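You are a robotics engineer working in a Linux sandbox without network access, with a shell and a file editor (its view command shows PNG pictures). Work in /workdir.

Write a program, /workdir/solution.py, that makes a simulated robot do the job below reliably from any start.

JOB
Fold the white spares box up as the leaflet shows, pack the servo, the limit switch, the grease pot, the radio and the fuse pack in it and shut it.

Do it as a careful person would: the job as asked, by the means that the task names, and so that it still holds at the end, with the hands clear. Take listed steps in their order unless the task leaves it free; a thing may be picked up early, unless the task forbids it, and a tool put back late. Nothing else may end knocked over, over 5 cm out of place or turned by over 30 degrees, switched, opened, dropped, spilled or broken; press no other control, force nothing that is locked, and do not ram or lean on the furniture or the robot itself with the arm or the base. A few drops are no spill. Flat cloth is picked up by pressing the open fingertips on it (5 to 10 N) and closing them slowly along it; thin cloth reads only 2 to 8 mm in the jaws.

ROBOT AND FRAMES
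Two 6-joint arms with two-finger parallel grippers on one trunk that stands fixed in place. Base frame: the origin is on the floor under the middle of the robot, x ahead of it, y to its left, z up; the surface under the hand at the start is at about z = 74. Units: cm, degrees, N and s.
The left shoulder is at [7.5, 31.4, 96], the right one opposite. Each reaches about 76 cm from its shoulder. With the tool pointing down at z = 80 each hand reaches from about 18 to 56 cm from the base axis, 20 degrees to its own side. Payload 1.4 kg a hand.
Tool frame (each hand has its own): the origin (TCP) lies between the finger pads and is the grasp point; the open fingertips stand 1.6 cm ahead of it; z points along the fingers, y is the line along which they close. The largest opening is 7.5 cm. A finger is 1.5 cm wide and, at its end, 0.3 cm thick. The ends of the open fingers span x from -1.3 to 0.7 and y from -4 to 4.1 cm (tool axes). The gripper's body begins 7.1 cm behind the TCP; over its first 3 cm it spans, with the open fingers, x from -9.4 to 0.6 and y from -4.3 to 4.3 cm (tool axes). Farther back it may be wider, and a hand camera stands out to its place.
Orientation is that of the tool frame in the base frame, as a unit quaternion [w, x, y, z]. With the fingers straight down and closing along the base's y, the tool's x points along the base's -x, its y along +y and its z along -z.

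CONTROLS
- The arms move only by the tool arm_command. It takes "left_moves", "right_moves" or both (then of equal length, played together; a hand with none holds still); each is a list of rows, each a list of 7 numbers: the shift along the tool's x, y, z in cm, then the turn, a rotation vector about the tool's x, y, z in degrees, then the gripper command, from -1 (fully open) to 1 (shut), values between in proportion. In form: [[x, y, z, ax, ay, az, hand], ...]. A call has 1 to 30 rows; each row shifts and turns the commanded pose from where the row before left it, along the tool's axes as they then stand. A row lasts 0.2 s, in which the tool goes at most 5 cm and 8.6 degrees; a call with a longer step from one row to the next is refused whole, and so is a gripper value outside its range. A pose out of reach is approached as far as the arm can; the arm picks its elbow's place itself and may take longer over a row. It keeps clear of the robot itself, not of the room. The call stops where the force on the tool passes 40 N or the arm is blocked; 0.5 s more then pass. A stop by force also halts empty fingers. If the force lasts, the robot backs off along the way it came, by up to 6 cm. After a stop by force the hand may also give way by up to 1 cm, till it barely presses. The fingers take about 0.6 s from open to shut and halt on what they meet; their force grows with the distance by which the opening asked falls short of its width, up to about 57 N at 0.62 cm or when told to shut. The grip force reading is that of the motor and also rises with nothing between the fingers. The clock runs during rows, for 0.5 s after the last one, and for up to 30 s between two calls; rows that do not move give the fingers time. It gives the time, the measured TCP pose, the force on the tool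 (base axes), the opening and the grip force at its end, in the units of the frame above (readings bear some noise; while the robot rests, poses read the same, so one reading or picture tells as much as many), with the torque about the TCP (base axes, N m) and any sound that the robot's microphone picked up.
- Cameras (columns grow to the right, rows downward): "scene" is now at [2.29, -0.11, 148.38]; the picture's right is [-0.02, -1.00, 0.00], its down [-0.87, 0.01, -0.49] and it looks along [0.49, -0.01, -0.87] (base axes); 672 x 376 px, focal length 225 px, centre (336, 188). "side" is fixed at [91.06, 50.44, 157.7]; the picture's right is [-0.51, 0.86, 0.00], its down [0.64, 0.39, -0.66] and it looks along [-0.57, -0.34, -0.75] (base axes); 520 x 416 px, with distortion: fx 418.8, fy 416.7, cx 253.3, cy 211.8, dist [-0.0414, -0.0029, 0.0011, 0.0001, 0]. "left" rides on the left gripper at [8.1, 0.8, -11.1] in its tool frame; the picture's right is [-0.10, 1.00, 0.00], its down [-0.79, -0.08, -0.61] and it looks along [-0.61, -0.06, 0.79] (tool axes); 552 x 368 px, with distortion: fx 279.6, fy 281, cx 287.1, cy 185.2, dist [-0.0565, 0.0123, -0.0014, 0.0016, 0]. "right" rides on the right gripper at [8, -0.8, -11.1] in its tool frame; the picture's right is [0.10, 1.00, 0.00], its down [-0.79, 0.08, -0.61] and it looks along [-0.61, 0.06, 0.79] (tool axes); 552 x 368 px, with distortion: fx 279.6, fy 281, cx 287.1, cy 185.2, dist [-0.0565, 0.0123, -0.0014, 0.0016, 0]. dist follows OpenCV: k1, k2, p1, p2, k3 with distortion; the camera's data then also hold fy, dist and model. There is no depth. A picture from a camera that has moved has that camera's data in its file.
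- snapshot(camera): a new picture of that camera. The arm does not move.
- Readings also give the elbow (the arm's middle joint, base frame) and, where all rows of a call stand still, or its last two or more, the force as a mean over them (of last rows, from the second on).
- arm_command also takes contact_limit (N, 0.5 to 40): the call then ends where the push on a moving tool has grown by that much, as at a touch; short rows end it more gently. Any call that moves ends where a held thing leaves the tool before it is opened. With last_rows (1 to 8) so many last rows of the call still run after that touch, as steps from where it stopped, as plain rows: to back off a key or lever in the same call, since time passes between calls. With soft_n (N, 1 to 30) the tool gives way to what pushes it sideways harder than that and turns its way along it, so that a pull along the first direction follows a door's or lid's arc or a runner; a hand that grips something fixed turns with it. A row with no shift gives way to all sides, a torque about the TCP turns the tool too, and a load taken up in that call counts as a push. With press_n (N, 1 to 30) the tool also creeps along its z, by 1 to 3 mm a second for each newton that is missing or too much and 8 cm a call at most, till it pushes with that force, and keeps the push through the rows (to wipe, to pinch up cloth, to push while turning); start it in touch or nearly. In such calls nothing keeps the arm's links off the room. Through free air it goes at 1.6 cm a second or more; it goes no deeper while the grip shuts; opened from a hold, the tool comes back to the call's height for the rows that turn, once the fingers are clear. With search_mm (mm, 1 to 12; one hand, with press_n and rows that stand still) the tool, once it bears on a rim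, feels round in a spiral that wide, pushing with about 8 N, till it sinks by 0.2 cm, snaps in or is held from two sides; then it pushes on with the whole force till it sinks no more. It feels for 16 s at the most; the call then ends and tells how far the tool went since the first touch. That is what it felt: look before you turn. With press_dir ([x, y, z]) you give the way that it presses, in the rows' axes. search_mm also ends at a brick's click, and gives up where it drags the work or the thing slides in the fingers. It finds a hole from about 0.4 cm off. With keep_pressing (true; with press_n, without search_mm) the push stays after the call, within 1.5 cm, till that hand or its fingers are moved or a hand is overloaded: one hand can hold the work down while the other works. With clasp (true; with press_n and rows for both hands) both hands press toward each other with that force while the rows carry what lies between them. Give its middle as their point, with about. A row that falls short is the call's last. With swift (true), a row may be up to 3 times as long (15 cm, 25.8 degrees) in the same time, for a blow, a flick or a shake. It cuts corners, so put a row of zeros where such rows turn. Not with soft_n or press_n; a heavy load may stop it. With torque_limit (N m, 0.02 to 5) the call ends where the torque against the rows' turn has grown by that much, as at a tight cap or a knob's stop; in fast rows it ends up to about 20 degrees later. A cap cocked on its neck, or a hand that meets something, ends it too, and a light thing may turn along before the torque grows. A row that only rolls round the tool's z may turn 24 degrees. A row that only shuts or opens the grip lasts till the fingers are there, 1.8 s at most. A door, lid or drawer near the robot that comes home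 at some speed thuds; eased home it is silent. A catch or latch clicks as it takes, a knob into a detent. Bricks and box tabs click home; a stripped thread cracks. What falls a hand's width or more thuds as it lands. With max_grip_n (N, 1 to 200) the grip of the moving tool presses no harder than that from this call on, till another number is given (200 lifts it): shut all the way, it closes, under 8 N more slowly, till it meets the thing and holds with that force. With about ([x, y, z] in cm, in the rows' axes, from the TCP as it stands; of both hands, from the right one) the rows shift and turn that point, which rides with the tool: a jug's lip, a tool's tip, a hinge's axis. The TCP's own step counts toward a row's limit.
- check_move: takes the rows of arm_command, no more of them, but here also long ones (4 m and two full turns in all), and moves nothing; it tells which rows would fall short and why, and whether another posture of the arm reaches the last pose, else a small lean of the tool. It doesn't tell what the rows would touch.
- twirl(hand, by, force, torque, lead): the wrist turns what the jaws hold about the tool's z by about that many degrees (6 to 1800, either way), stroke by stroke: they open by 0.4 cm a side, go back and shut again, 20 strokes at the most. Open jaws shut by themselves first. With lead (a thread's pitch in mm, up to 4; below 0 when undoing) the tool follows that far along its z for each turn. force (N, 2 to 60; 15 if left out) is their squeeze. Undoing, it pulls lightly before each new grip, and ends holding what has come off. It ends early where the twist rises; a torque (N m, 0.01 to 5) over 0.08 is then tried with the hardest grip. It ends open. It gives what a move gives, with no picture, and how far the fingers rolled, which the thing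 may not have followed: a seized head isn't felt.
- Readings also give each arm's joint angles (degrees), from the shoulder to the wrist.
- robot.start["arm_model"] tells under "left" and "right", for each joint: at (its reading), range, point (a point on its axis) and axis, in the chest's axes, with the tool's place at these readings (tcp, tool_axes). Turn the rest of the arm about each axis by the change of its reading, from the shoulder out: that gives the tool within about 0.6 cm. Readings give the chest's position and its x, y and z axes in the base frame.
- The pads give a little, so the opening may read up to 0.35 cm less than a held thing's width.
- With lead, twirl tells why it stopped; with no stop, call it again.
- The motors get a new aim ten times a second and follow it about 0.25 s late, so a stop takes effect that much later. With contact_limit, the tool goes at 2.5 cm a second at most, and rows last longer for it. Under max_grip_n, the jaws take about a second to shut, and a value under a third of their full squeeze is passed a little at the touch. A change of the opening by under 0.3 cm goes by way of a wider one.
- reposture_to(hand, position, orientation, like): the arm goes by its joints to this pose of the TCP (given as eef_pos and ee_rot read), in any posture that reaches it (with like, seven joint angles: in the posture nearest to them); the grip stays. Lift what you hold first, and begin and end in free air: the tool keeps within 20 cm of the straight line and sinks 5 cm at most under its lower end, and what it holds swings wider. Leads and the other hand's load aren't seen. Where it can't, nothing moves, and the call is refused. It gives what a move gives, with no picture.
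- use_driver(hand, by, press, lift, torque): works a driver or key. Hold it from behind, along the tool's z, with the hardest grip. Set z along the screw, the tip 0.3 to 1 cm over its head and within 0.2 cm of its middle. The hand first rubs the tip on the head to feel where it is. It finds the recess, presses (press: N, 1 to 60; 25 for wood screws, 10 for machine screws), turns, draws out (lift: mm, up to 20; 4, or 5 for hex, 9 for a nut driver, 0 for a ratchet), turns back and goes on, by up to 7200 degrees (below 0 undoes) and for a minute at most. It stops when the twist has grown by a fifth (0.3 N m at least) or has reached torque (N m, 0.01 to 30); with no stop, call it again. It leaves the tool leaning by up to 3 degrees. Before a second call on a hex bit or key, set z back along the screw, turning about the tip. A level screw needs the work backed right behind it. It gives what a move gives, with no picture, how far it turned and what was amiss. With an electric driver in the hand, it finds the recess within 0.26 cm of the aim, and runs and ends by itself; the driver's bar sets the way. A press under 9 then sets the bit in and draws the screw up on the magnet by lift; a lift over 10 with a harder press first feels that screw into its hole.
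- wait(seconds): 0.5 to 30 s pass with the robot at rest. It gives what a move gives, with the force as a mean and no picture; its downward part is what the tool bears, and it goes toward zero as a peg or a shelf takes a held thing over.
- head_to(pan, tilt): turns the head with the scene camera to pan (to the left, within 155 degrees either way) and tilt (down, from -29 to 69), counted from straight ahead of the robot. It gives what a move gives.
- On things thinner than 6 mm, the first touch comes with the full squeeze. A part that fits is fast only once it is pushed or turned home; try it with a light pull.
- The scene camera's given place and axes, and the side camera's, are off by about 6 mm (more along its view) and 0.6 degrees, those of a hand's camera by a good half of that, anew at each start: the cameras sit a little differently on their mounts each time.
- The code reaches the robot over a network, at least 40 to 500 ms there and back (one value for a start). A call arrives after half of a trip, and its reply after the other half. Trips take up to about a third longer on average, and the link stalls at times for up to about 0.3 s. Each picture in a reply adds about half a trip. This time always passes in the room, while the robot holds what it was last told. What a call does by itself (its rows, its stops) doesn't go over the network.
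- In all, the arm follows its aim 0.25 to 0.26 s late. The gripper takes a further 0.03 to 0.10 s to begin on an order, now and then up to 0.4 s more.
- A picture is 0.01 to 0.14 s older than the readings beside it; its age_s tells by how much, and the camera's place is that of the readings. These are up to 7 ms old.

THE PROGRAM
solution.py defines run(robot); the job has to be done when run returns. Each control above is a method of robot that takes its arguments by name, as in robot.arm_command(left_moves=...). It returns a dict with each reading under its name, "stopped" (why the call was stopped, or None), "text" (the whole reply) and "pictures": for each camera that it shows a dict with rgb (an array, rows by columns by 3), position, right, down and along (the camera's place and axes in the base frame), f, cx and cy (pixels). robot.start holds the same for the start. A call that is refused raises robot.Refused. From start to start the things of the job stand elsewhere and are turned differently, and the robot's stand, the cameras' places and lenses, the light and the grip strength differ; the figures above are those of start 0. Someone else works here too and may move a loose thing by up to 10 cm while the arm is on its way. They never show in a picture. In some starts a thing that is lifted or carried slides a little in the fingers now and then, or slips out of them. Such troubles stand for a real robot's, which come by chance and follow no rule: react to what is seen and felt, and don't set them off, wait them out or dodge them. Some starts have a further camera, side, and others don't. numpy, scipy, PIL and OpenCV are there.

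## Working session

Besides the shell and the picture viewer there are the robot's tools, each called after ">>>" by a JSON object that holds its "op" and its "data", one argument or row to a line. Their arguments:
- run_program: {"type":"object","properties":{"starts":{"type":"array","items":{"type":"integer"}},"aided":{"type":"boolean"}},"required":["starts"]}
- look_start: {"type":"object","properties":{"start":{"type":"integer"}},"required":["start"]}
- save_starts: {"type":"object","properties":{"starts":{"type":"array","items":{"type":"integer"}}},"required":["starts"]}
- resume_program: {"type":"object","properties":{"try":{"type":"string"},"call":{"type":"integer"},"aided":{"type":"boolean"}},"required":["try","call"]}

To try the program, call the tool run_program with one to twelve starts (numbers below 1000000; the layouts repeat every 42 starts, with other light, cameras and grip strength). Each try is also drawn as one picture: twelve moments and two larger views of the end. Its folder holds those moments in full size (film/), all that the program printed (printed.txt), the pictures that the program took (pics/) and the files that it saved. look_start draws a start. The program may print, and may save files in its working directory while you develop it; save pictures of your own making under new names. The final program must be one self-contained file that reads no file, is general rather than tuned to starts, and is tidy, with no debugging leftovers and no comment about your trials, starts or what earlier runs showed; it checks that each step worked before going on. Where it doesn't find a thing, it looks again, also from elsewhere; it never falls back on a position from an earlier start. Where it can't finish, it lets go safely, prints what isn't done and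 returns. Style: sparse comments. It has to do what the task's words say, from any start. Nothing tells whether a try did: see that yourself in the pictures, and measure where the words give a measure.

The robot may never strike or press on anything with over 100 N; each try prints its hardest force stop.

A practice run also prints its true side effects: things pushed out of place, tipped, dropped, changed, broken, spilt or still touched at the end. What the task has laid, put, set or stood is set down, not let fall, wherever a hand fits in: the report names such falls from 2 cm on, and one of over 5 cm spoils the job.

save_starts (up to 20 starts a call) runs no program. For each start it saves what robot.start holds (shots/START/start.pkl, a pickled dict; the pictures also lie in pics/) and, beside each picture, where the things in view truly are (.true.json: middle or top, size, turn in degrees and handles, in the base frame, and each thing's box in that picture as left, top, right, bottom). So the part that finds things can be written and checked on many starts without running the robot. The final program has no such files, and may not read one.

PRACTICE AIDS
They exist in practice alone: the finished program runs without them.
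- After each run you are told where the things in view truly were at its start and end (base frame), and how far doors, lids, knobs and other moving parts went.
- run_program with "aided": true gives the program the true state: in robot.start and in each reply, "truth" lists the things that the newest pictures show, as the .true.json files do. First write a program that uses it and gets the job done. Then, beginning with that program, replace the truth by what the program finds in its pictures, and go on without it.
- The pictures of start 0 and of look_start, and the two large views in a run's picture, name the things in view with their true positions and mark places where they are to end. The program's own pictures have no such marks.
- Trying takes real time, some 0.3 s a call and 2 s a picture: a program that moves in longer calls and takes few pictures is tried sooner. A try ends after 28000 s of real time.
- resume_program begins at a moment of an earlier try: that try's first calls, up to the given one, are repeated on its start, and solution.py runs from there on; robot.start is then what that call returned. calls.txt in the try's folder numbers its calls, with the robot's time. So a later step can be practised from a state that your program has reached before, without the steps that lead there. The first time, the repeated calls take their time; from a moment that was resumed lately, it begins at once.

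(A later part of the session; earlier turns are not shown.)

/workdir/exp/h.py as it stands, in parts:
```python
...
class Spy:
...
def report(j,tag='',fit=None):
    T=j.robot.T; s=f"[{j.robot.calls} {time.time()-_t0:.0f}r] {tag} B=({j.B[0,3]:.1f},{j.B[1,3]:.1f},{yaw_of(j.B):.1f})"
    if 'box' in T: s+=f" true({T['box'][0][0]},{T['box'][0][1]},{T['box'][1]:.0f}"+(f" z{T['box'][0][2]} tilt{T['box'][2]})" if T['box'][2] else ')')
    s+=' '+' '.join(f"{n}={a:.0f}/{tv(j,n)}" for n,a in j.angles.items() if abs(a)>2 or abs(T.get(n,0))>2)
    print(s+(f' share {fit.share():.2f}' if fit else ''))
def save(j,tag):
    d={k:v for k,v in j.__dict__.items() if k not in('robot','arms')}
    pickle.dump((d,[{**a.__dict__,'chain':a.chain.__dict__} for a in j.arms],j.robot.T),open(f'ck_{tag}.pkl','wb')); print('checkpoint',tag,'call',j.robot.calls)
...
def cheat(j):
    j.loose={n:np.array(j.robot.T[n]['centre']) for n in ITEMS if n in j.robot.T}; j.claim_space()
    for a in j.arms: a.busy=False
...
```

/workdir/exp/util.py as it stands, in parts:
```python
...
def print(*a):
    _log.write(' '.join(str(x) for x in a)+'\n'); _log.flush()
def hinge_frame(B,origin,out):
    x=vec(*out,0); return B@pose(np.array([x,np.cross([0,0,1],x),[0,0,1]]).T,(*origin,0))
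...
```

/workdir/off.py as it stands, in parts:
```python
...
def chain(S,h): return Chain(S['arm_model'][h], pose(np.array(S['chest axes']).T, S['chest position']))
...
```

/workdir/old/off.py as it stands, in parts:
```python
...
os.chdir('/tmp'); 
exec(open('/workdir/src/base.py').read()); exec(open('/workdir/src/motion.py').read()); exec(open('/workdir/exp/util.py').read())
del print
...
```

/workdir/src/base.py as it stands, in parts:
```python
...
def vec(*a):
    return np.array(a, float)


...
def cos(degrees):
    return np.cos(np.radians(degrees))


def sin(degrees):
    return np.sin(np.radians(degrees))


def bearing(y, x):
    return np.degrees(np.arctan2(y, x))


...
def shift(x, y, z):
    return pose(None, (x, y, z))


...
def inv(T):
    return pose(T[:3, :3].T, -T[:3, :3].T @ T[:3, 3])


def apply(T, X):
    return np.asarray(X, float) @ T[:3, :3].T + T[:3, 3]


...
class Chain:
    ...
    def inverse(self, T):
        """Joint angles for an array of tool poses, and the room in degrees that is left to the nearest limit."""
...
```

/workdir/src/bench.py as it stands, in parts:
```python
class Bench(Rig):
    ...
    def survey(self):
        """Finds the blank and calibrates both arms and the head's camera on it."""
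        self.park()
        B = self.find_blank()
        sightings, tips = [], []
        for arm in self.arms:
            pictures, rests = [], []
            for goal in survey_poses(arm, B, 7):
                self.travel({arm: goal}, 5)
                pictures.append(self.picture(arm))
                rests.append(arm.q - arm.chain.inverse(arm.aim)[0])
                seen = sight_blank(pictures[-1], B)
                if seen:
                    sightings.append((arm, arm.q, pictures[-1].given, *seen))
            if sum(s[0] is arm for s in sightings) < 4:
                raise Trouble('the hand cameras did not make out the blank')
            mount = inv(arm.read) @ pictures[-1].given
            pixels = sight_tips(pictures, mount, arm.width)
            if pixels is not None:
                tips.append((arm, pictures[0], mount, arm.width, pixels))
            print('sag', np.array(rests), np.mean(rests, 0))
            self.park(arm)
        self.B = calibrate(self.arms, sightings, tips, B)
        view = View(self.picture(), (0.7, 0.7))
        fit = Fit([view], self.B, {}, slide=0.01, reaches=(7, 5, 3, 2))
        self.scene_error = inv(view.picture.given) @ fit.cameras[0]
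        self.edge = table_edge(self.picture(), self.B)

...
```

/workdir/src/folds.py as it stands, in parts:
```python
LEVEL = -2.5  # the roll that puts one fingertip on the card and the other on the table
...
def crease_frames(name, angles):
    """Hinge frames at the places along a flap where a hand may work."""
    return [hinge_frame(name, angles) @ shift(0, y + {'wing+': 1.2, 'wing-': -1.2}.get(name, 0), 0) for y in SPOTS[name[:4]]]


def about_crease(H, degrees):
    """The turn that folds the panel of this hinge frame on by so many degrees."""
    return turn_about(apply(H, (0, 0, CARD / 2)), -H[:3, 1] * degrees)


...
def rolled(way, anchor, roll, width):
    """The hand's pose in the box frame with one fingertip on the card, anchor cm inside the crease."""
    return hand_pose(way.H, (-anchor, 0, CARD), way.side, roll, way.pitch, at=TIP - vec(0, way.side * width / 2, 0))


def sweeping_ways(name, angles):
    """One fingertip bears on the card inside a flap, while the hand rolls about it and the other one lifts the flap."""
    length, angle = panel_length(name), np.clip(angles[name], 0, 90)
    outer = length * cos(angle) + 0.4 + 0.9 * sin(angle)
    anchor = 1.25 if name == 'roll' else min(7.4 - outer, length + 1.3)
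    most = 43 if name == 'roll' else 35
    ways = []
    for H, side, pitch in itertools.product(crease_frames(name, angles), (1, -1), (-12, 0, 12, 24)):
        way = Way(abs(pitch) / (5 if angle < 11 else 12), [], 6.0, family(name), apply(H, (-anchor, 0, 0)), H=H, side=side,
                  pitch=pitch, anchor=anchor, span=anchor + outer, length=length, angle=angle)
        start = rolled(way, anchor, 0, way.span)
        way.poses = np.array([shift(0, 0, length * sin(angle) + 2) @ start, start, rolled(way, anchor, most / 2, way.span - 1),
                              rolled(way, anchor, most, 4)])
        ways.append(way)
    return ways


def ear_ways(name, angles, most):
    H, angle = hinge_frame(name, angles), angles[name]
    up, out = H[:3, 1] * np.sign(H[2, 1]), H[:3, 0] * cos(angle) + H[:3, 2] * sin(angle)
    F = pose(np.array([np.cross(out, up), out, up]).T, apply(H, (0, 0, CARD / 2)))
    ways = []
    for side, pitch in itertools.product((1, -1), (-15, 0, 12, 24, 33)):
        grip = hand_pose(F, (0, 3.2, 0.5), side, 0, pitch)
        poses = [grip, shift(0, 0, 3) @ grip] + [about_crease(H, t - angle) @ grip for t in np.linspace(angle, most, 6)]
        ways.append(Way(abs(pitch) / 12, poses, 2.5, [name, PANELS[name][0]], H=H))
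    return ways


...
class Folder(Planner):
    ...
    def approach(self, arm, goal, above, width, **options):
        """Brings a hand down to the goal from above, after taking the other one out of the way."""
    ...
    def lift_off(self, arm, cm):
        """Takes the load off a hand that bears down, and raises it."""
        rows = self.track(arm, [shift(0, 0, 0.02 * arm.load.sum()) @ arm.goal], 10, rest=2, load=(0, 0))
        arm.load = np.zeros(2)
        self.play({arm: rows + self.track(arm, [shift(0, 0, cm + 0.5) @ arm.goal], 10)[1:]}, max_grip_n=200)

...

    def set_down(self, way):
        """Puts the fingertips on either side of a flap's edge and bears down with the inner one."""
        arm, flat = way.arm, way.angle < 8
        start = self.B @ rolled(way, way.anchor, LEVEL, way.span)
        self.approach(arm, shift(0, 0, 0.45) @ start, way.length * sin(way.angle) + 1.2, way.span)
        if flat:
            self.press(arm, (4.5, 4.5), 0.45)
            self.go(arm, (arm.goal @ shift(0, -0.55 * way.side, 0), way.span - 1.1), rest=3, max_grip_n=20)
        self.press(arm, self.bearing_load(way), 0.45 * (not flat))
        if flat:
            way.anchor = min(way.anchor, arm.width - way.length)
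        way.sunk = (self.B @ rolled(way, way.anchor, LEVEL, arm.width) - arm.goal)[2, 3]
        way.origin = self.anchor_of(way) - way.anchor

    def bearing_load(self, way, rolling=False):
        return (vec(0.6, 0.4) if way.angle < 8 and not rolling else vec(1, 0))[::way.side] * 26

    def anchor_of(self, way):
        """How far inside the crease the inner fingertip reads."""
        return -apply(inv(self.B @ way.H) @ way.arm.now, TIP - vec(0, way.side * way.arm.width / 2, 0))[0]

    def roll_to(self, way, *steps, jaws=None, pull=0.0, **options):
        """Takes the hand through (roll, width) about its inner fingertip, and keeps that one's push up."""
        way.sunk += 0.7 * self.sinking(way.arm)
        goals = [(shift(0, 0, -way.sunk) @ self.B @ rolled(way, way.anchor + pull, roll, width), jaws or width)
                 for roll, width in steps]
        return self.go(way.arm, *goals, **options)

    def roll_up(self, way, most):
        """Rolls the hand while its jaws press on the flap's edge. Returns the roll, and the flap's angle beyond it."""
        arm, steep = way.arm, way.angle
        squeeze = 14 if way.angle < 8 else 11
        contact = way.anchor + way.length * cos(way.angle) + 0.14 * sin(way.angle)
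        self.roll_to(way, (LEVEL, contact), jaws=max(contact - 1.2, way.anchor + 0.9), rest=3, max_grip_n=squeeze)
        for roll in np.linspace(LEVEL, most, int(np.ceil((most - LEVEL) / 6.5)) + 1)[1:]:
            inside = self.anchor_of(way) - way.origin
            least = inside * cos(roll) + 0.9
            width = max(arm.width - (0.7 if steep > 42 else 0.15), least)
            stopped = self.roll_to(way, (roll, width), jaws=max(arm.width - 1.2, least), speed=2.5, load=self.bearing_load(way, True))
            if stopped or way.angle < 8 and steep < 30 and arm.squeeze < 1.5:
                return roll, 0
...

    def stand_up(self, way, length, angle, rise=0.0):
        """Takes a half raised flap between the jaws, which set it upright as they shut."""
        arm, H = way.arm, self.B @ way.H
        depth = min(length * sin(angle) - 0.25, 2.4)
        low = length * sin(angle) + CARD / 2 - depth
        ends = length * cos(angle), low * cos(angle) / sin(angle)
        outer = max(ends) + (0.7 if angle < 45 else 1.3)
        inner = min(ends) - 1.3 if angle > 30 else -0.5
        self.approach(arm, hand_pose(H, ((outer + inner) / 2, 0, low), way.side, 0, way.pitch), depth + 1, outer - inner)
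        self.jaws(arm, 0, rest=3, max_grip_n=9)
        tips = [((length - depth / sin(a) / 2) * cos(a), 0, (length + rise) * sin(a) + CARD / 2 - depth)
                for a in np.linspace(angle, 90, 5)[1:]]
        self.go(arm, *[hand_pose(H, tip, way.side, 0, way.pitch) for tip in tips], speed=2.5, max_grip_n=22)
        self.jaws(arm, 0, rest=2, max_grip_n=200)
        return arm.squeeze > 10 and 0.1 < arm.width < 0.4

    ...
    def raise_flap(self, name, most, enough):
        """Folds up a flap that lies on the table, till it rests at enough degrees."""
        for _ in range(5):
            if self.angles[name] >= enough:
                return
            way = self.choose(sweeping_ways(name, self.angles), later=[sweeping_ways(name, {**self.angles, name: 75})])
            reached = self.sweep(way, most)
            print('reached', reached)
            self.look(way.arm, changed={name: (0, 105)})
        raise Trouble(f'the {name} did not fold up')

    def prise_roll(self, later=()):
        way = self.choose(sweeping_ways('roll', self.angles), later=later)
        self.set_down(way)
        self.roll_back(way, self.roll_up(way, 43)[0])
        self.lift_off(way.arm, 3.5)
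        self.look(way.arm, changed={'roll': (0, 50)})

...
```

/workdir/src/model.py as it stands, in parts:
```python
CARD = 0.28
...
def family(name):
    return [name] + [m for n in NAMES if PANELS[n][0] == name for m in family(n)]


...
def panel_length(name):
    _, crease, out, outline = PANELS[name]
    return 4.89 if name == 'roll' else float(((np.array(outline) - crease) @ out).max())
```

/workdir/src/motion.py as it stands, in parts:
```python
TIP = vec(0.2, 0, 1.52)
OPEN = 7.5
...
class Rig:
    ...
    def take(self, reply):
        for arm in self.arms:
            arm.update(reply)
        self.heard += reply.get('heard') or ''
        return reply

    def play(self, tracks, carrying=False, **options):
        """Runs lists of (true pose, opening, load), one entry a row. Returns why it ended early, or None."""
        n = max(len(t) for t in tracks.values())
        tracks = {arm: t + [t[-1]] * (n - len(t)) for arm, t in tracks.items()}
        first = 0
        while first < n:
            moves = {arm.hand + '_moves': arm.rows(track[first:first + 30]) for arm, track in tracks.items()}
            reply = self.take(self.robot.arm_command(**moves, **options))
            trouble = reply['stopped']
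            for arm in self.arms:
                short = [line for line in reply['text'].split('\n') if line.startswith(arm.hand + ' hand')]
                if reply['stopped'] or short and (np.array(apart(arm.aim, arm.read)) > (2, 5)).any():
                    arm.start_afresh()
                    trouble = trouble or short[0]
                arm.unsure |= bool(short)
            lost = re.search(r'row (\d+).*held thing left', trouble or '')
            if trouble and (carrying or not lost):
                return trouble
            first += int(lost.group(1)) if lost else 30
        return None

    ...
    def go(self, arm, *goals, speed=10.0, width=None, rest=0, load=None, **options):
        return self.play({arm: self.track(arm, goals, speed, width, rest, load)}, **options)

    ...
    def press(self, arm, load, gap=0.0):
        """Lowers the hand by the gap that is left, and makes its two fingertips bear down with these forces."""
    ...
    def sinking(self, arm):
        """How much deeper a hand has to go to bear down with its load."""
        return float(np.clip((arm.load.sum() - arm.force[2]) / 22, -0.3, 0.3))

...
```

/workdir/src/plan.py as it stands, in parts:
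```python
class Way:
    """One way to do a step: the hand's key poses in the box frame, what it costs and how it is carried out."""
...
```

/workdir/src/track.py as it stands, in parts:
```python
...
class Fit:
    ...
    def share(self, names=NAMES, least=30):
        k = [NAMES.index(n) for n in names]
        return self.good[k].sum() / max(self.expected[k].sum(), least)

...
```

```bash
cd /workdir && sed -n '19,120p' runs/055_start0/trace.txt | cut -c1-110; grep -A7 '^sag' runs/055_start0/log.txt | head -20
```

```text
31 travel<survey           |r p35.4,-3.3,80.41 e-0.1,-0.4,-0.3 w7.50 g0 F6,3,-2 
33 travel<survey           |r p35.5,-2.4,82.87 e-0.0,0.2,0.0 w7.50 g0 F-6,-10,0 
35 travel<survey           |r p35.4,11.1,80.86 e-0.0,-0.3,0.1 w7.50 g0 F-8,-8,2 
37 travel<park             |r p25.2,-48.0,97.01 e0.2,0.0,0.0 w7.50 g0 F5,-4,1 
40 travel<approach        0 |l p1.5,0.1,1.99 e-0.1,0.1,0.2 w7.49 g0 F-0,0,4 |r p-39.1,-50.6,22.80 e0.1,0.1,-0.
41 approach<set_down      0 |l p1.5,0.1,0.79 e-0.1,0.1,0.2 w7.49 g0 F-4,3,1 
42 settle<approach        0 |l p1.5,0.1,0.52 e-0.1,0.1,-0.0 w7.49 g0 F-7,7,2 
43 settle<approach        0 |l p1.8,-0.2,0.51 e0.2,-0.2,-0.1 w7.49 g0 F-7,7,2 
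44 settle<approach        0 |l p1.6,-0.0,0.41 e0.0,-0.0,-0.2 w7.49 g0 F4,-3,-0 
45 press<set_down         0 |l p1.6,-0.0,0.11 e-0.0,-0.0,0.1 w7.49 g0 F-2,2,3 
46 press<set_down         0 |l p1.5,0.0,-0.24 e-0.1,0.0,-0.0 w7.48 g0 F6,-6,11 
47 set_down<sweep         2 |l p1.3,-0.2,-0.22 e0.3,-0.2,-0.0 w6.43 g8 F6,-4,13 
48 press<set_down         1 |l p1.1,0.0,-0.64 e0.0,0.0,-0.1 w6.43 g8 F2,-0,28 
49 roll_to<roll_up        0 |l p1.3,0.2,-0.67 e-0.4,0.2,-0.2 w6.42 g16 F-1,0,26 
50 roll_to<roll_up        6 |l p1.1,0.1,-0.38 e-0.5,0.1,-0.2 w6.39 g15 F3,-2,28 
51 roll_to<roll_up        13 |l p1.0,0.1,-0.11 e-0.6,0.1,-0.3 w6.33 g12 F4,-2,28 
52 roll_to<roll_up        20 |l p0.9,0.1,0.22 e-0.6,0.1,-0.3 w6.27 g9 F2,-1,28 
53 roll_to<roll_up        27 |l p0.8,0.1,0.48 e-0.6,0.1,-0.4 w6.22 g14 F1,-0,29 
54 roll_to<roll_up        34 |l p0.6,0.1,0.73 e-0.6,0.1,-0.5 w6.13 g9 F1,-0,29 
55 roll_to<roll_back      11 |l p1.7,0.1,-0.46 e-0.2,0.1,-0.4 w6.69 g0 F1,-3,23 
56 roll_to<roll_up        11 |l p1.4,0.1,-0.54 e-0.3,0.1,-0.4 w6.29 g15 F2,-2,23 
57 roll_to<roll_up        18 |l p1.1,0.1,-0.31 e-0.5,0.1,-0.4 w6.24 g12 F3,-3,26 
58 roll_to<roll_up        27 |l p1.0,0.1,0.01 e-0.5,0.1,-0.4 w6.18 g8 F3,-1,28 
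59 roll_to<roll_up        35 |l p0.9,0.1,0.39 e-0.5,0.1,-0.4 w5.82 g13 F2,-1,27 
60 roll_to<roll_up        42 |l p0.7,0.1,0.62 e-0.4,0.1,-0.4 w5.51 g11 F0,1,29 
61 roll_to<roll_up        41 |l p0.9,-0.2,0.90 e0.0,-0.2,-0.5 w4.50 g6 F-1,3,23 
62 roll_to<roll_up        48 |l p0.4,-0.0,0.95 e0.4,-0.0,-0.1 w4.50 g12 F1,3,27 
63 roll_to<roll_back      16 |l p2.5,0.0,-0.45 e0.7,0.0,-0.3 w6.72 g0 F4,-3,23 
64 roll_to<roll_up        16 |l p1.5,-0.1,-0.54 e-0.0,-0.1,-0.3 w4.79 g0 F3,-4,24 
65 roll_to<roll_up        22 |l p1.1,-0.1,-0.29 e0.3,-0.1,-0.3 w4.49 g15 F4,-1,25 
66 roll_to<roll_up        29 |l p1.0,-0.1,-0.03 e0.4,-0.1,-0.3 w4.49 g15 F4,-1,26 
67 roll_to<roll_up        35 |l p0.9,-0.1,0.23 e0.3,-0.1,-0.2 w4.48 g15 F2,1,28 
68 roll_to<roll_up        42 |l p0.8,-0.1,0.45 e0.3,-0.1,-0.3 w4.47 g13 F2,1,27 
69 roll_to<roll_up        48 |l p0.6,-0.1,0.70 e0.2,-0.1,-0.3 w4.47 g12 F2,1,26 
70 roll_to<roll_up        54 |l p0.5,-0.1,0.92 e0.2,-0.1,-0.3 w4.44 g11 F2,1,27 
71 roll_to<roll_back      20 |l p2.5,-0.1,-0.42 e0.7,-0.1,-0.2 w6.67 g0 F0,-1,24 
72 roll_to<roll_up        19 |l p1.4,-0.0,-0.56 e0.0,-0.0,-0.3 w4.73 g0 F1,-2,25 
73 roll_to<roll_up        27 |l p1.1,-0.1,-0.28 e0.3,-0.1,-0.3 w4.43 g14 F4,-1,26 
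74 roll_to<roll_up        33 |l p1.0,-0.1,-0.04 e0.4,-0.1,-0.3 w4.36 g13 F3,-1,25 
75 roll_to<roll_up        39 |l p0.8,-0.1,0.21 e0.3,-0.1,-0.2 w4.37 g12 F4,0,27 
76 roll_to<roll_up        46 |l p0.7,-0.1,0.46 e0.3,-0.1,-0.2 w4.38 g11 F3,-0,26 
77 roll_to<roll_up        52 |l p0.5,-0.1,0.63 e0.2,-0.1,-0.3 w4.33 g10 F2,1,29 
78 roll_to<roll_up        58 |l p0.4,-0.1,0.87 e0.2,-0.1,-0.3 w4.36 g10 F1,3,27 
79 roll_to<roll_back      24 |l p2.6,-0.1,-0.38 e0.7,-0.1,-0.2 w6.72 g0 F2,-0,24 
80 lift_off<sweep         24 |l p2.2,-0.1,3.30 e0.4,-0.1,-0.6 w6.74 g0 F1,-0,-2 
83 travel<approach        24 |l p1.5,0.2,3.62 e-0.0,0.2,-0.1 w7.45 g0 F7,-5,-2 
84 approach<set_down      24 |l p1.6,0.1,0.78 e0.0,0.1,0.2 w7.45 g0 F-0,1,3 
85 settle<approach        24 |l p1.6,0.0,0.53 e0.1,0.0,-0.0 w7.45 g0 F-7,7,2 
86 press<set_down         24 |l p1.7,-0.0,0.08 e0.1,-0.0,0.1 w7.45 g0 F-0,0,3 
87 press<set_down         24 |l p1.4,0.2,-0.61 e-0.1,0.2,-0.1 w7.44 g0 F2,-1,28 
88 roll_to<roll_up        24 |l p1.0,0.1,-0.62 e-0.2,0.1,-0.1 w6.23 g16 F4,-3,27 
89 roll_to<roll_up        34 |l p1.0,0.2,-0.29 e0.1,0.2,-0.2 w5.93 g10 F1,2,29 
90 roll_to<roll_up        44 |l p0.8,0.2,0.08 e0.1,0.2,-0.2 w5.77 g10 F0,1,28 
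91 roll_to<roll_up        53 |l p0.6,0.1,0.39 e0.0,0.1,-0.2 w5.57 g11 F-0,3,28 
92 roll_to<roll_up        62 |l p0.3,0.2,0.66 e-0.0,0.2,-0.3 w5.34 g8 F1,0,29 
93 roll_to<roll_up        72 |l p0.1,0.1,0.88 e0.2,0.1,-0.2 w4.99 g8 F1,1,27 
94 roll_to<roll_up        80 |l p-0.2,0.2,1.07 e0.2,0.2,-0.2 w4.67 g7 F0,3,27 
95 roll_to<sweep          82 |l p-0.5,-0.0,1.16 e1.3,-0.0,0.6 w2.87 g17 F3,3,26 
96 roll_to<sweep          106 |l p-1.0,-0.3,0.71 e1.0,-0.3,0.2 w1.66 g1 F-1,2,5 STOP 
97 roll_to<sweep          106 |l p-1.5,-0.2,0.74 e0.5,-0.2,0.1 w1.51 g2 F3,-4,0 
98 sweep<raise_flap       106 |l p-1.6,-0.2,0.74 e0.5,-0.2,0.1 w1.51 g2 F4,-3,1 
99 roll_to<sweep          61 |l p0.6,-0.3,0.04 e0.4,-0.3,-0.2 w4.44 g0 F-3,4,5 
100 lift_off<sweep         60 |l p0.2,-0.0,5.84 e-0.0,-0.0,-0.8 w4.45 g0 F0,-1,-3 
103 pin_aim<travel         60 |l p1.7,0.2,5.90 e-0.1,0.0,0.1 w4.45 g0 F1,-2,1 
104 travel<approach        60 |l p0.1,-6.0,6.22 e0.2,-0.0,0.2 w7.46 g0 F-7,9,0 
105 approach<set_down      60 |l p-0.0,-5.8,0.92 e0.0,0.2,0.3 w7.46 g0 F-1,-0,2 
106 settle<approach        60 |l p-0.0,-6.0,0.49 e0.0,0.0,-0.1 w7.46 g0 F-7,9,2 
107 press<set_down         60 |l p0.1,-6.1,-0.02 e0.1,-0.1,0.0 w7.46 g0 F-1,0,3 
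108 press<set_down         60 |l p-0.1,-5.8,-0.62 e-0.1,0.2,-0.1 w7.43 g0 F4,-5,29 
109 roll_to<roll_up        64 |l p-0.9,-5.8,-0.62 e-0.4,0.2,-0.2 w5.55 g5 F-1,0,28 
110 roll_to<roll_up        84 |l p-1.7,-5.9,-0.36 e-0.4,0.1,-0.3 w4.48 g0 F2,-4,29 
111 roll_to<roll_up        86 |l p-1.6,-5.9,-0.06 e-0.2,0.1,-0.3 w4.75 g0 F3,-3,30 
112 roll_to<roll_up        93 |l p-1.8,-5.9,0.25 e-0.3,0.1,-0.4 w4.66 g0 F2,-1,28 
113 roll_to<roll_up        99 |l p-1.9,-5.9,0.37 e-0.3,0.1,-0.5 w4.54 g0 F0,3,29 
114 roll_to<roll_up        102 |l p-2.0,-5.9,0.74 e-0.2,0.1,-0.4 w4.62 g0 F-1,0,29 
115 roll_to<roll_up        112 |l p-2.3,-5.8,0.84 e-0.2,0.2,-0.6 w4.03 g0 F-0,1,29 
116 roll_to<sweep          117 |l p-2.4,-6.1,0.88 e0.6,-0.1,-0.4 w3.55 g0 F3,-1,19 
117 roll_to<sweep          121 |l p-2.6,-6.1,0.65 e0.6,-0.1,-0.3 w3.19 g0 F2,3,25 
118 roll_to<sweep          126 |l p-2.8,-6.0,0.51 e0.6,0.0,-0.3 w2.81 g0 F4,0,23 
119 roll_to<sweep          132 |l p-2.7,-6.1,0.50 e0.7,-0.1,-0.2 w2.59 g0 F0,2,24 
120 sweep<raise_flap       132 |l p-2.8,-6.1,0.49 e0.7,-0.1,-0.2 w2.59 g0 F0,1,26 
121 roll_to<sweep          78 |l p-0.3,-5.8,-0.31 e0.4,0.2,-0.3 w6.36 g0 F1,-1,25 
122 lift_off<sweep         77 |l p-0.5,-6.1,5.60 e0.2,-0.1,-0.8 w6.39 g0 F1,-2,-4 
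125 travel<approach        0 |l p1.8,-0.2,1.90 e0.2,-0.2,0.1 w7.37 g0 F-0,0,3 
126 approach<set_down      0 |l p1.7,-0.1,0.77 e0.1,-0.1,0.2 w7.37 g0 F-1,-0,3 
127 settle<approach        0 |l p1.7,-0.0,0.48 e0.0,-0.0,-0.1 w7.37 g0 F1,-4,3 
128 press<set_down         0 |l p1.6,0.0,0.12 e0.0,0.0,0.2 w7.37 g0 F1,-3,8 
129 press<set_down         0 |l p1.7,-0.1,0.03 e0.1,-0.1,0.2 w7.36 g0 F-1,2,21 
130 press<set_down         0 |l p1.8,-0.0,0.06 e0.1,-0.0,-0.0 w7.35 g0 F-2,4,14 
131 press<set_down         0 |l p1.7,-0.0,0.10 e0.1,-0.0,-0.2 w7.38 g0 F-1,5,10 
132 set_down<sweep         1 |l p1.4,-0.1,0.14 e0.3,-0.1,-0.2 w6.42 g7 F5,-3,9 
133 press<set_down         0 |l p1.6,-0.3,-0.11 e0.6,-0.3,-0.1 w6.42 g7 F4,2,25 
134 roll_to<roll_up        0 |l p2.0,-0.3,-0.14 e0.3,-0.3,-0.1 w6.14 g10 F-1,1,26 
135 roll_to<roll_up        6 |l p1.7,-0.2,0.14 e0.2,-0.2,-0.1 w6.13 g9 F4,2,25 
136 roll_to<roll_up        13 |l p1.7,-0.2,0.40 e0.2,-0.2,-0.1 w6.07 g15 F4,1,25 
137 roll_to<roll_up        20 |l p1.6,-0.3,0.71 e0.2,-0.3,-0.1 w6.01 g12 F3,3,27 
138 roll_to<roll_up        26 |l p1.4,-0.2,0.97 e0.1,-0.2,-0.1 w5.97 g8 F3,2,26 
139 roll_to<roll_up        33 |l p1.3,-0.2,1.26 e0.1,-0.2,-0.0 w5.64 g9 F3,3,23 
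140 roll_to<roll_back      11 |l p2.4,-0.4,-0.12 e0.5,-0.4,0.0 w6.65 g0 F0,2,30 
141 roll_to<roll_up        11 |l p1.9,-0.3,-0.10 e0.2,-0.3,-0.1 w5.79 g11 F1,-0,27 
142 roll_to<roll_up        19 |l p1.8,-0.3,0.23 e0.5,-0.3,-0.1 w5.70 g9 F4,0,26 
143 roll_to<roll_up        27 |l p1.7,-0.2,0.60 e0.5,-0.2,-0.0 w5.39 g14 F3,0,26 
sag [[ 0.07 -0.35  0.17  0.21 -0.53  0.67]
 [ 0.    0.33 -0.09  0.49  0.48 -0.52]
 [ 0.03 -0.76  0.72 -0.52  0.52 -0.46]
 [ 0.04  0.31 -0.21  0.56 -0.4  -0.41]
 [ 0.12  0.09  0.05  0.41 -0.57 -0.28]
 [ 0.11 -0.36  0.31 -0.47  0.61 -0.3 ]
 [ 0.14 -0.15  0.06 -0.65 -0.72 -0.52]] [ 0.07 -0.13  0.14  0.   -0.09 -0.26]
sag [[-0.02 -0.18 -0.16  0.31 -0.51  0.61]
 [ 0.05  0.3  -0.35  0.78  0.73 -0.35]
 [ 0.11 -0.1   0.05  0.61 -0.57 -0.48]
 [-0.01 -0.35  0.3  -0.68 -0.58 -0.61]
 [-0.06  0.31 -0.04  0.54  0.49 -0.68]
 [-0.04 -0.66  0.83 -1.12 -0.76 -0.64]
 [ 0.04 -0.09 -0.32  0.81  0.58 -0.68]] [ 0.01 -0.11  0.04  0.18 -0.09 -0.41]
[39 77r] survey B=(37.1,10.0,18.9) true(38.1,9.9,18) 
```

```bash
cd /workdir && sed -n '19,42p' runs/055_start7/trace.txt | cut -c1-110; grep -h look runs/055_start*/log.txt
```

```text
31 travel<survey           |r p41.5,-3.8,78.51 e-0.2,-0.2,0.2 w7.52 g0 F0,-0,3 
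33 travel<survey           |r p46.6,4.5,80.76 e0.3,-0.1,0.1 w7.52 g0 F3,3,0 
35 travel<survey           |r p41.7,-0.8,82.29 e-0.2,-0.1,-0.2 w7.52 g0 F8,8,-1 
37 travel<park             |l p25.1,48.0,97.06 e0.1,-0.0,0.1 w7.52 g0 F1,0,1 |r p25.0,-48.1,96.98 e0.0,-0.1,-0
40 travel<approach        0 |l p1.6,6.1,1.99 e-0.0,0.1,0.2 w7.52 g0 F-2,-0,3 |r p-48.1,-39.5,22.69 e-0.1,-0.1,
41 approach<set_down      0 |l p1.6,6.2,0.76 e0.0,0.2,0.2 w7.52 g0 F-1,1,3 
42 settle<approach        0 |l p1.7,6.0,0.53 e0.1,0.0,-0.0 w7.52 g0 F-10,8,2 
43 press<set_down         0 |l p1.6,6.0,0.09 e0.0,-0.0,0.1 w7.52 g0 F-2,2,2 
44 press<set_down         0 |l p1.6,6.0,-0.19 e0.0,0.0,0.0 w7.48 g0 F-8,6,14 
45 press<set_down         0 |l p1.6,6.0,-0.12 e0.0,0.0,-0.1 w7.48 g0 F-7,5,11 
46 set_down<sweep         1 |l p1.5,5.9,-0.08 e0.4,-0.1,-0.1 w6.41 g6 F6,-5,13 
47 press<set_down         1 |l p1.2,6.2,-0.69 e0.2,0.2,-0.4 w6.41 g6 F4,-0,28 
48 roll_to<roll_up        0 |l p1.4,6.2,-0.70 e-0.3,0.2,-0.5 w6.18 g11 F-1,1,28 
49 roll_to<roll_up        6 |l p1.4,6.2,-0.33 e-0.1,0.2,-0.4 w6.16 g10 F3,-0,29 
50 roll_to<roll_up        14 |l p1.3,6.2,-0.08 e-0.2,0.2,-0.6 w6.09 g15 F4,-1,29 
51 roll_to<roll_up        20 |l p1.2,6.1,0.23 e-0.2,0.1,-0.6 w6.06 g13 F3,0,28 
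52 roll_to<roll_up        27 |l p1.0,6.1,0.51 e-0.3,0.1,-0.7 w5.97 g9 F2,2,28 
53 roll_to<roll_up        31 |l p1.6,6.0,0.83 e0.4,0.0,-0.6 w4.89 g8 F2,2,23 
54 roll_to<roll_back      12 |l p2.9,6.1,-0.42 e1.0,0.1,-0.4 w6.73 g0 F3,-2,25 
55 roll_to<roll_up        12 |l p2.1,6.1,-0.49 e0.4,0.1,-0.5 w5.18 g0 F-0,2,26 
56 roll_to<roll_up        20 |l p1.8,6.1,-0.20 e0.7,0.1,-0.5 w4.85 g14 F3,1,26 
57 roll_to<roll_up        27 |l p1.6,6.1,0.10 e0.8,0.1,-0.4 w4.85 g11 F4,2,26 
58 roll_to<roll_up        33 |l p1.5,6.1,0.30 e0.7,0.1,-0.5 w4.82 g9 F3,2,27 
59 roll_to<roll_up        40 |l p1.4,6.1,0.53 e0.7,0.1,-0.5 w4.80 g8 F3,2,25 
[82 156r] look left side+ B=(36.3,9.7,17.8) true(37.3,9.7,17) side+=24/24 share 0.87
[102 197r] look left side+ B=(34.8,9.2,16.9) true(35.8,9.2,16) side+=60/60 share 0.90
[124 240r] look left side+ B=(35.0,9.0,16.7) true(36.0,9.2,16) side+=77/77 share 0.89
[167 322r] look left side- B=(35.3,9.7,17.4) true(36.4,9.6,17) side+=77/77 side-=24/22 share 0.76
[189 360r] look left side- B=(36.6,10.3,18.7) true(37.6,10.2,18) side+=77/77 side-=32/31 share 0.79
[211 399r] look left side- B=(36.4,10.3,18.7) true(37.4,10.3,18) side+=77/77 side-=68/69 share 0.82
[235 442r] look left side- B=(35.8,10.4,18.4) true(37.0,10.2,18) side+=77/76 side-=76/77 share 0.76
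[260 484r] look left side- B=(35.5,10.4,18.4) true(36.7,10.2,18) side+=77/76 side-=76/77 share 0.74
[50 102r] look left  B=(44.9,18.5,-175.6) true(45.1,18.8,-175)  share 0.93
[94 186r] look left side+ B=(45.3,18.5,-176.1) true(45.6,18.8,-176) side+=17/16 share 0.91
[114 226r] look left side+ B=(46.4,18.0,-178.8) true(46.7,18.4,-178) side+=25/26 share 0.94
[81 168r] look left side+ B=(46.3,2.7,22.3) true(45.9,3.1,23) side+=25/24 share 0.93
[100 206r] look left side+ B=(45.6,2.3,21.8) true(45.1,2.5,22) side+=46/45 share 0.89
[120 249r] look left side+ B=(45.7,2.3,21.6) true(45.3,2.6,22) side+=74/75 share 0.88
[143 295r] look left side+ B=(45.9,2.3,21.5) true(45.5,2.7,22) side+=79/80 share 0.89
[187 379r] look left side- B=(46.0,2.8,21.9) true(45.5,2.9,22) side+=78/79 side-=28/28 share 0.78
[211 427r] look left side- B=(45.7,2.8,21.8) true(45.3,2.9,22) side+=77/79 side-=70/70 share 0.88
[235 473r] look left side- B=(45.5,2.6,21.7) true(45.1,2.8,22) side+=78/79 side-=76/77 share 0.80
```

```bash
cd /workdir && python3 - <<'EOF'
s=open('/workdir/src/folds.py').read()
a=s.index("def sweeping_ways"); b=s.index("def ear_ways")
new='''def sweeping_ways(name, angles):
    """One fingertip bears on the card inside a flap, while the hand rolls about it and the other one lifts the flap."""
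    length, angle = panel_length(name), np.clip(angles[name], 0, 90)
    outer = length * cos(angle) + 0.4 + 0.7 * sin(angle)
    anchor = 1.25 if name == 'roll' else min(7.4 - outer, length + 1.3)
    tops = (43,) if name == 'roll' else (42, 33) if angle < 50 else (35,)
    ways = []
    for H, side, pitch, top in itertools.product(crease_frames(name, angles), (1, -1), (-12, 0, 12, 24), tops):
        way = Way(abs(pitch) / (5 if angle < 8 else 12) + (tops[0] - top) / 4, [], 6.0, family(name), apply(H, (-anchor, 0, 0)),
                  H=H, side=side, pitch=pitch, top=top, anchor=anchor, span=anchor + outer, length=length, angle=angle)
        start = rolled(way, anchor, 0, way.span)
        way.poses = np.array([shift(0, 0, length * sin(angle) + 2) @ start, start, rolled(way, anchor, top / 2, way.span - 1),
                              rolled(way, anchor, top, 4)])
        ways.append(way)
    return ways


'''
s=s[:a]+new+s[b:]
a=s.index("    def set_down(self"); b=s.index("    def stand_up")
new='''    def set_down(self, way):
        """Puts the fingertips on either side of a flap's edge and bears down."""
        start = self.B @ rolled(way, way.anchor, LEVEL, way.span)
        self.approach(way.arm, shift(0, 0, 0.45) @ start, way.length * sin(way.angle) + 1.2, way.span)
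        self.press(way.arm, tip_loads(way, 0.3 * (way.angle < 8)), 0.45)
        way.sunk = way.level = (start - way.arm.goal)[2, 3]
        way.origin = 0.0
        way.origin = self.inside(way) - way.anchor

    def inside(self, way):
        """How far inside the crease the inner fingertip stands."""
        return -apply(inv(self.B @ way.H) @ way.arm.now, TIP - vec(0, way.side * way.arm.width / 2, 0))[0] - way.origin

    def roll_to(self, way, roll, width, jaws=None, outer=0.0, pull=0.3, **options):
        """Rolls the hand about its inner fingertip, and keeps that one's push up."""
        way.sunk += 0.7 * self.sinking(way.arm)
        goal = shift(0, 0, -way.sunk) @ self.B @ rolled(way, way.anchor + pull, roll, width)
        return self.go(way.arm, (goal, jaws or width), speed=2.5, load=tip_loads(way, outer), **options)

    def roll_up(self, way):
        """Rolls the hand while its jaws press on the flap's edge. Returns the roll, and the flap's angle beyond it."""
        arm, inside, held = way.arm, self.inside(way), (0, 0)
        for roll in np.linspace(LEVEL, way.top, 5):
            steep = np.degrees(np.arcsin(min(sin(way.angle) + inside / way.length * sin(roll - LEVEL), sin(79))))
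            width = inside * cos(roll) + way.length * cos(steep)
            first = roll == LEVEL
            stopped = self.roll_to(way, roll, width, max(width - 1.2, inside * cos(roll) + 0.85), 0.18 * (first and way.angle < 8),
                                   rest=4 * first, max_grip_n=12 if roll + way.angle < 15 or steep > 52 else 8)
            if stopped or way.angle < 8 and arm.squeeze < 1.5:
                return roll, held[0] + held[1] - roll
            if first and way.angle < 8:
                way.origin += self.inside(way) - (arm.width - way.length)
                inside = self.inside(way)
            held = roll, steep
        felt = np.degrees(np.arccos(np.clip((arm.width - self.inside(way) * cos(roll)) / way.length, -1, 1)))
        return roll, felt if felt > 64 else min(steep, felt + 8)

    def roll_back(self, way, roll, width, end=LEVEL, share=1.0):
        """Opens the jaws and rolls back, with this share of the push left."""
        steps = ((roll, way.arm.width + 0.5, way.sunk), ((roll + end) / 2, width, (way.sunk + way.level) / 2), (end, width, way.level))
        goals = [(shift(0, 0, 0.52 * (1 - share) - sunk) @ self.B @ rolled(way, way.anchor, r, w), w) for r, w, sunk in steps]
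        way.sunk = way.level
        self.go(way.arm, *goals, speed=7, rest=1, load=share * tip_loads(way, 0.3 * (way.angle < 8)))

    def lay_over(self, way, roll, most):
        """Takes the outer fingertip round the crease, as far as the flap's edge clears the inner finger."""
        inside = self.inside(way)
        radius = min(0.75 * way.length, inside * sin(way.top))
        for angle in np.arange(roll + 85, most + 12, 12).clip(0, most) if inside > 2.6 else ():
            turned = about_crease(np.eye(4), angle)
            tip, edge = (apply(turned, (r, 0, z))[[0, 2]] + (inside, -CARD) for r, z in ((radius, 0), (way.length, CARD)))
            if edge @ tip < 0:
                break
            roll = bearing(tip[1], tip[0])
            self.roll_to(way, roll, np.linalg.norm(tip), pull=0.8, max_grip_n=30)
        return roll

    def sweep(self, way, most):
        """Works a flap up pass by pass, lays it over to most degrees and keeps it there, so that the fold sets."""
        self.set_down(way)
        for passes in range(4):
            roll, steep = self.roll_up(way)
            print('pass', np.array([way.angle, roll, steep, way.anchor, self.inside(way)]))
            if steep > 64 or passes == 3:
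                break
            way.angle = max(way.angle, 0.7 * (roll + steep) - 16)
            self.roll_back(way, roll, min(way.anchor + way.length * cos(way.angle) + 0.6, OPEN))
        if steep > 64:
            roll = self.lay_over(way, roll, most)
        self.take(self.robot.wait(seconds=5))
        self.roll_back(way, roll, min(way.anchor + 4.5, OPEN), 5, 0.5)
        self.lift_off(way.arm, way.length + 1)

'''
s=s[:a]+new+s[b:]
s=s.replace('''def sweeping_ways(''','''def tip_loads(way, outer):
    """The push of each fingertip, when the one outside the flap bears this share."""
    return vec(1 - outer, outer)[::way.side] * 26


def sweeping_ways(''')
s=s.replace('''            reached = self.sweep(way, most)
            print('reached', reached)
''','''            self.sweep(way, most)
''').replace("        for _ in range(5):\n            if self.angles[name] >= enough","        for _ in range(6):\n            if self.angles[name] >= enough")
s=s.replace("self.roll_back(way, self.roll_up(way, 43)[0])","self.roll_back(way, self.roll_up(way)[0], way.span, share=0.5)")
open('/workdir/src/folds.py','w').write(s)
s=open('/workdir/src/bench.py').read()
s=s.replace("            pictures, rests = [], []\n","            pictures = []\n").replace("                rests.append(arm.q - arm.chain.inverse(arm.aim)[0])\n","").replace("            print('sag', np.array(rests), np.mean(rests, 0))\n","")
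open('/workdir/src/bench.py','w').write(s)
s=open('/workdir/src/motion.py').read()
s=s.replace("        first = 0\n        while first < n:","        first, repeats = 0, 2\n        while first < n:").replace("            first += int(lost.group(1)) if lost else 30\n","            repeats -= bool(lost)\n            first += int(lost.group(1)) - (repeats >= 0) if lost else 30\n")
open('/workdir/src/motion.py','w').write(s)
EOF
cat > exp/e29.py <<'EOF'
@guarded
def run(robot):
    print(time.ctime())
    j=Folder(Spy(robot)); j.survey(); report(j,'survey'); print('edge',j.edge); cheat(j); save(j,'survey')
    for n in ('side+','side-'):
        j.watch=(n,); j.frame=hinge_frame(n); j.raise_flap(n,142,75)
    save(j,'walls'); print(time.ctime())
EOF
./b2 exp/e29.py && python3 -c "import solution"
```

```text
(no output)
```

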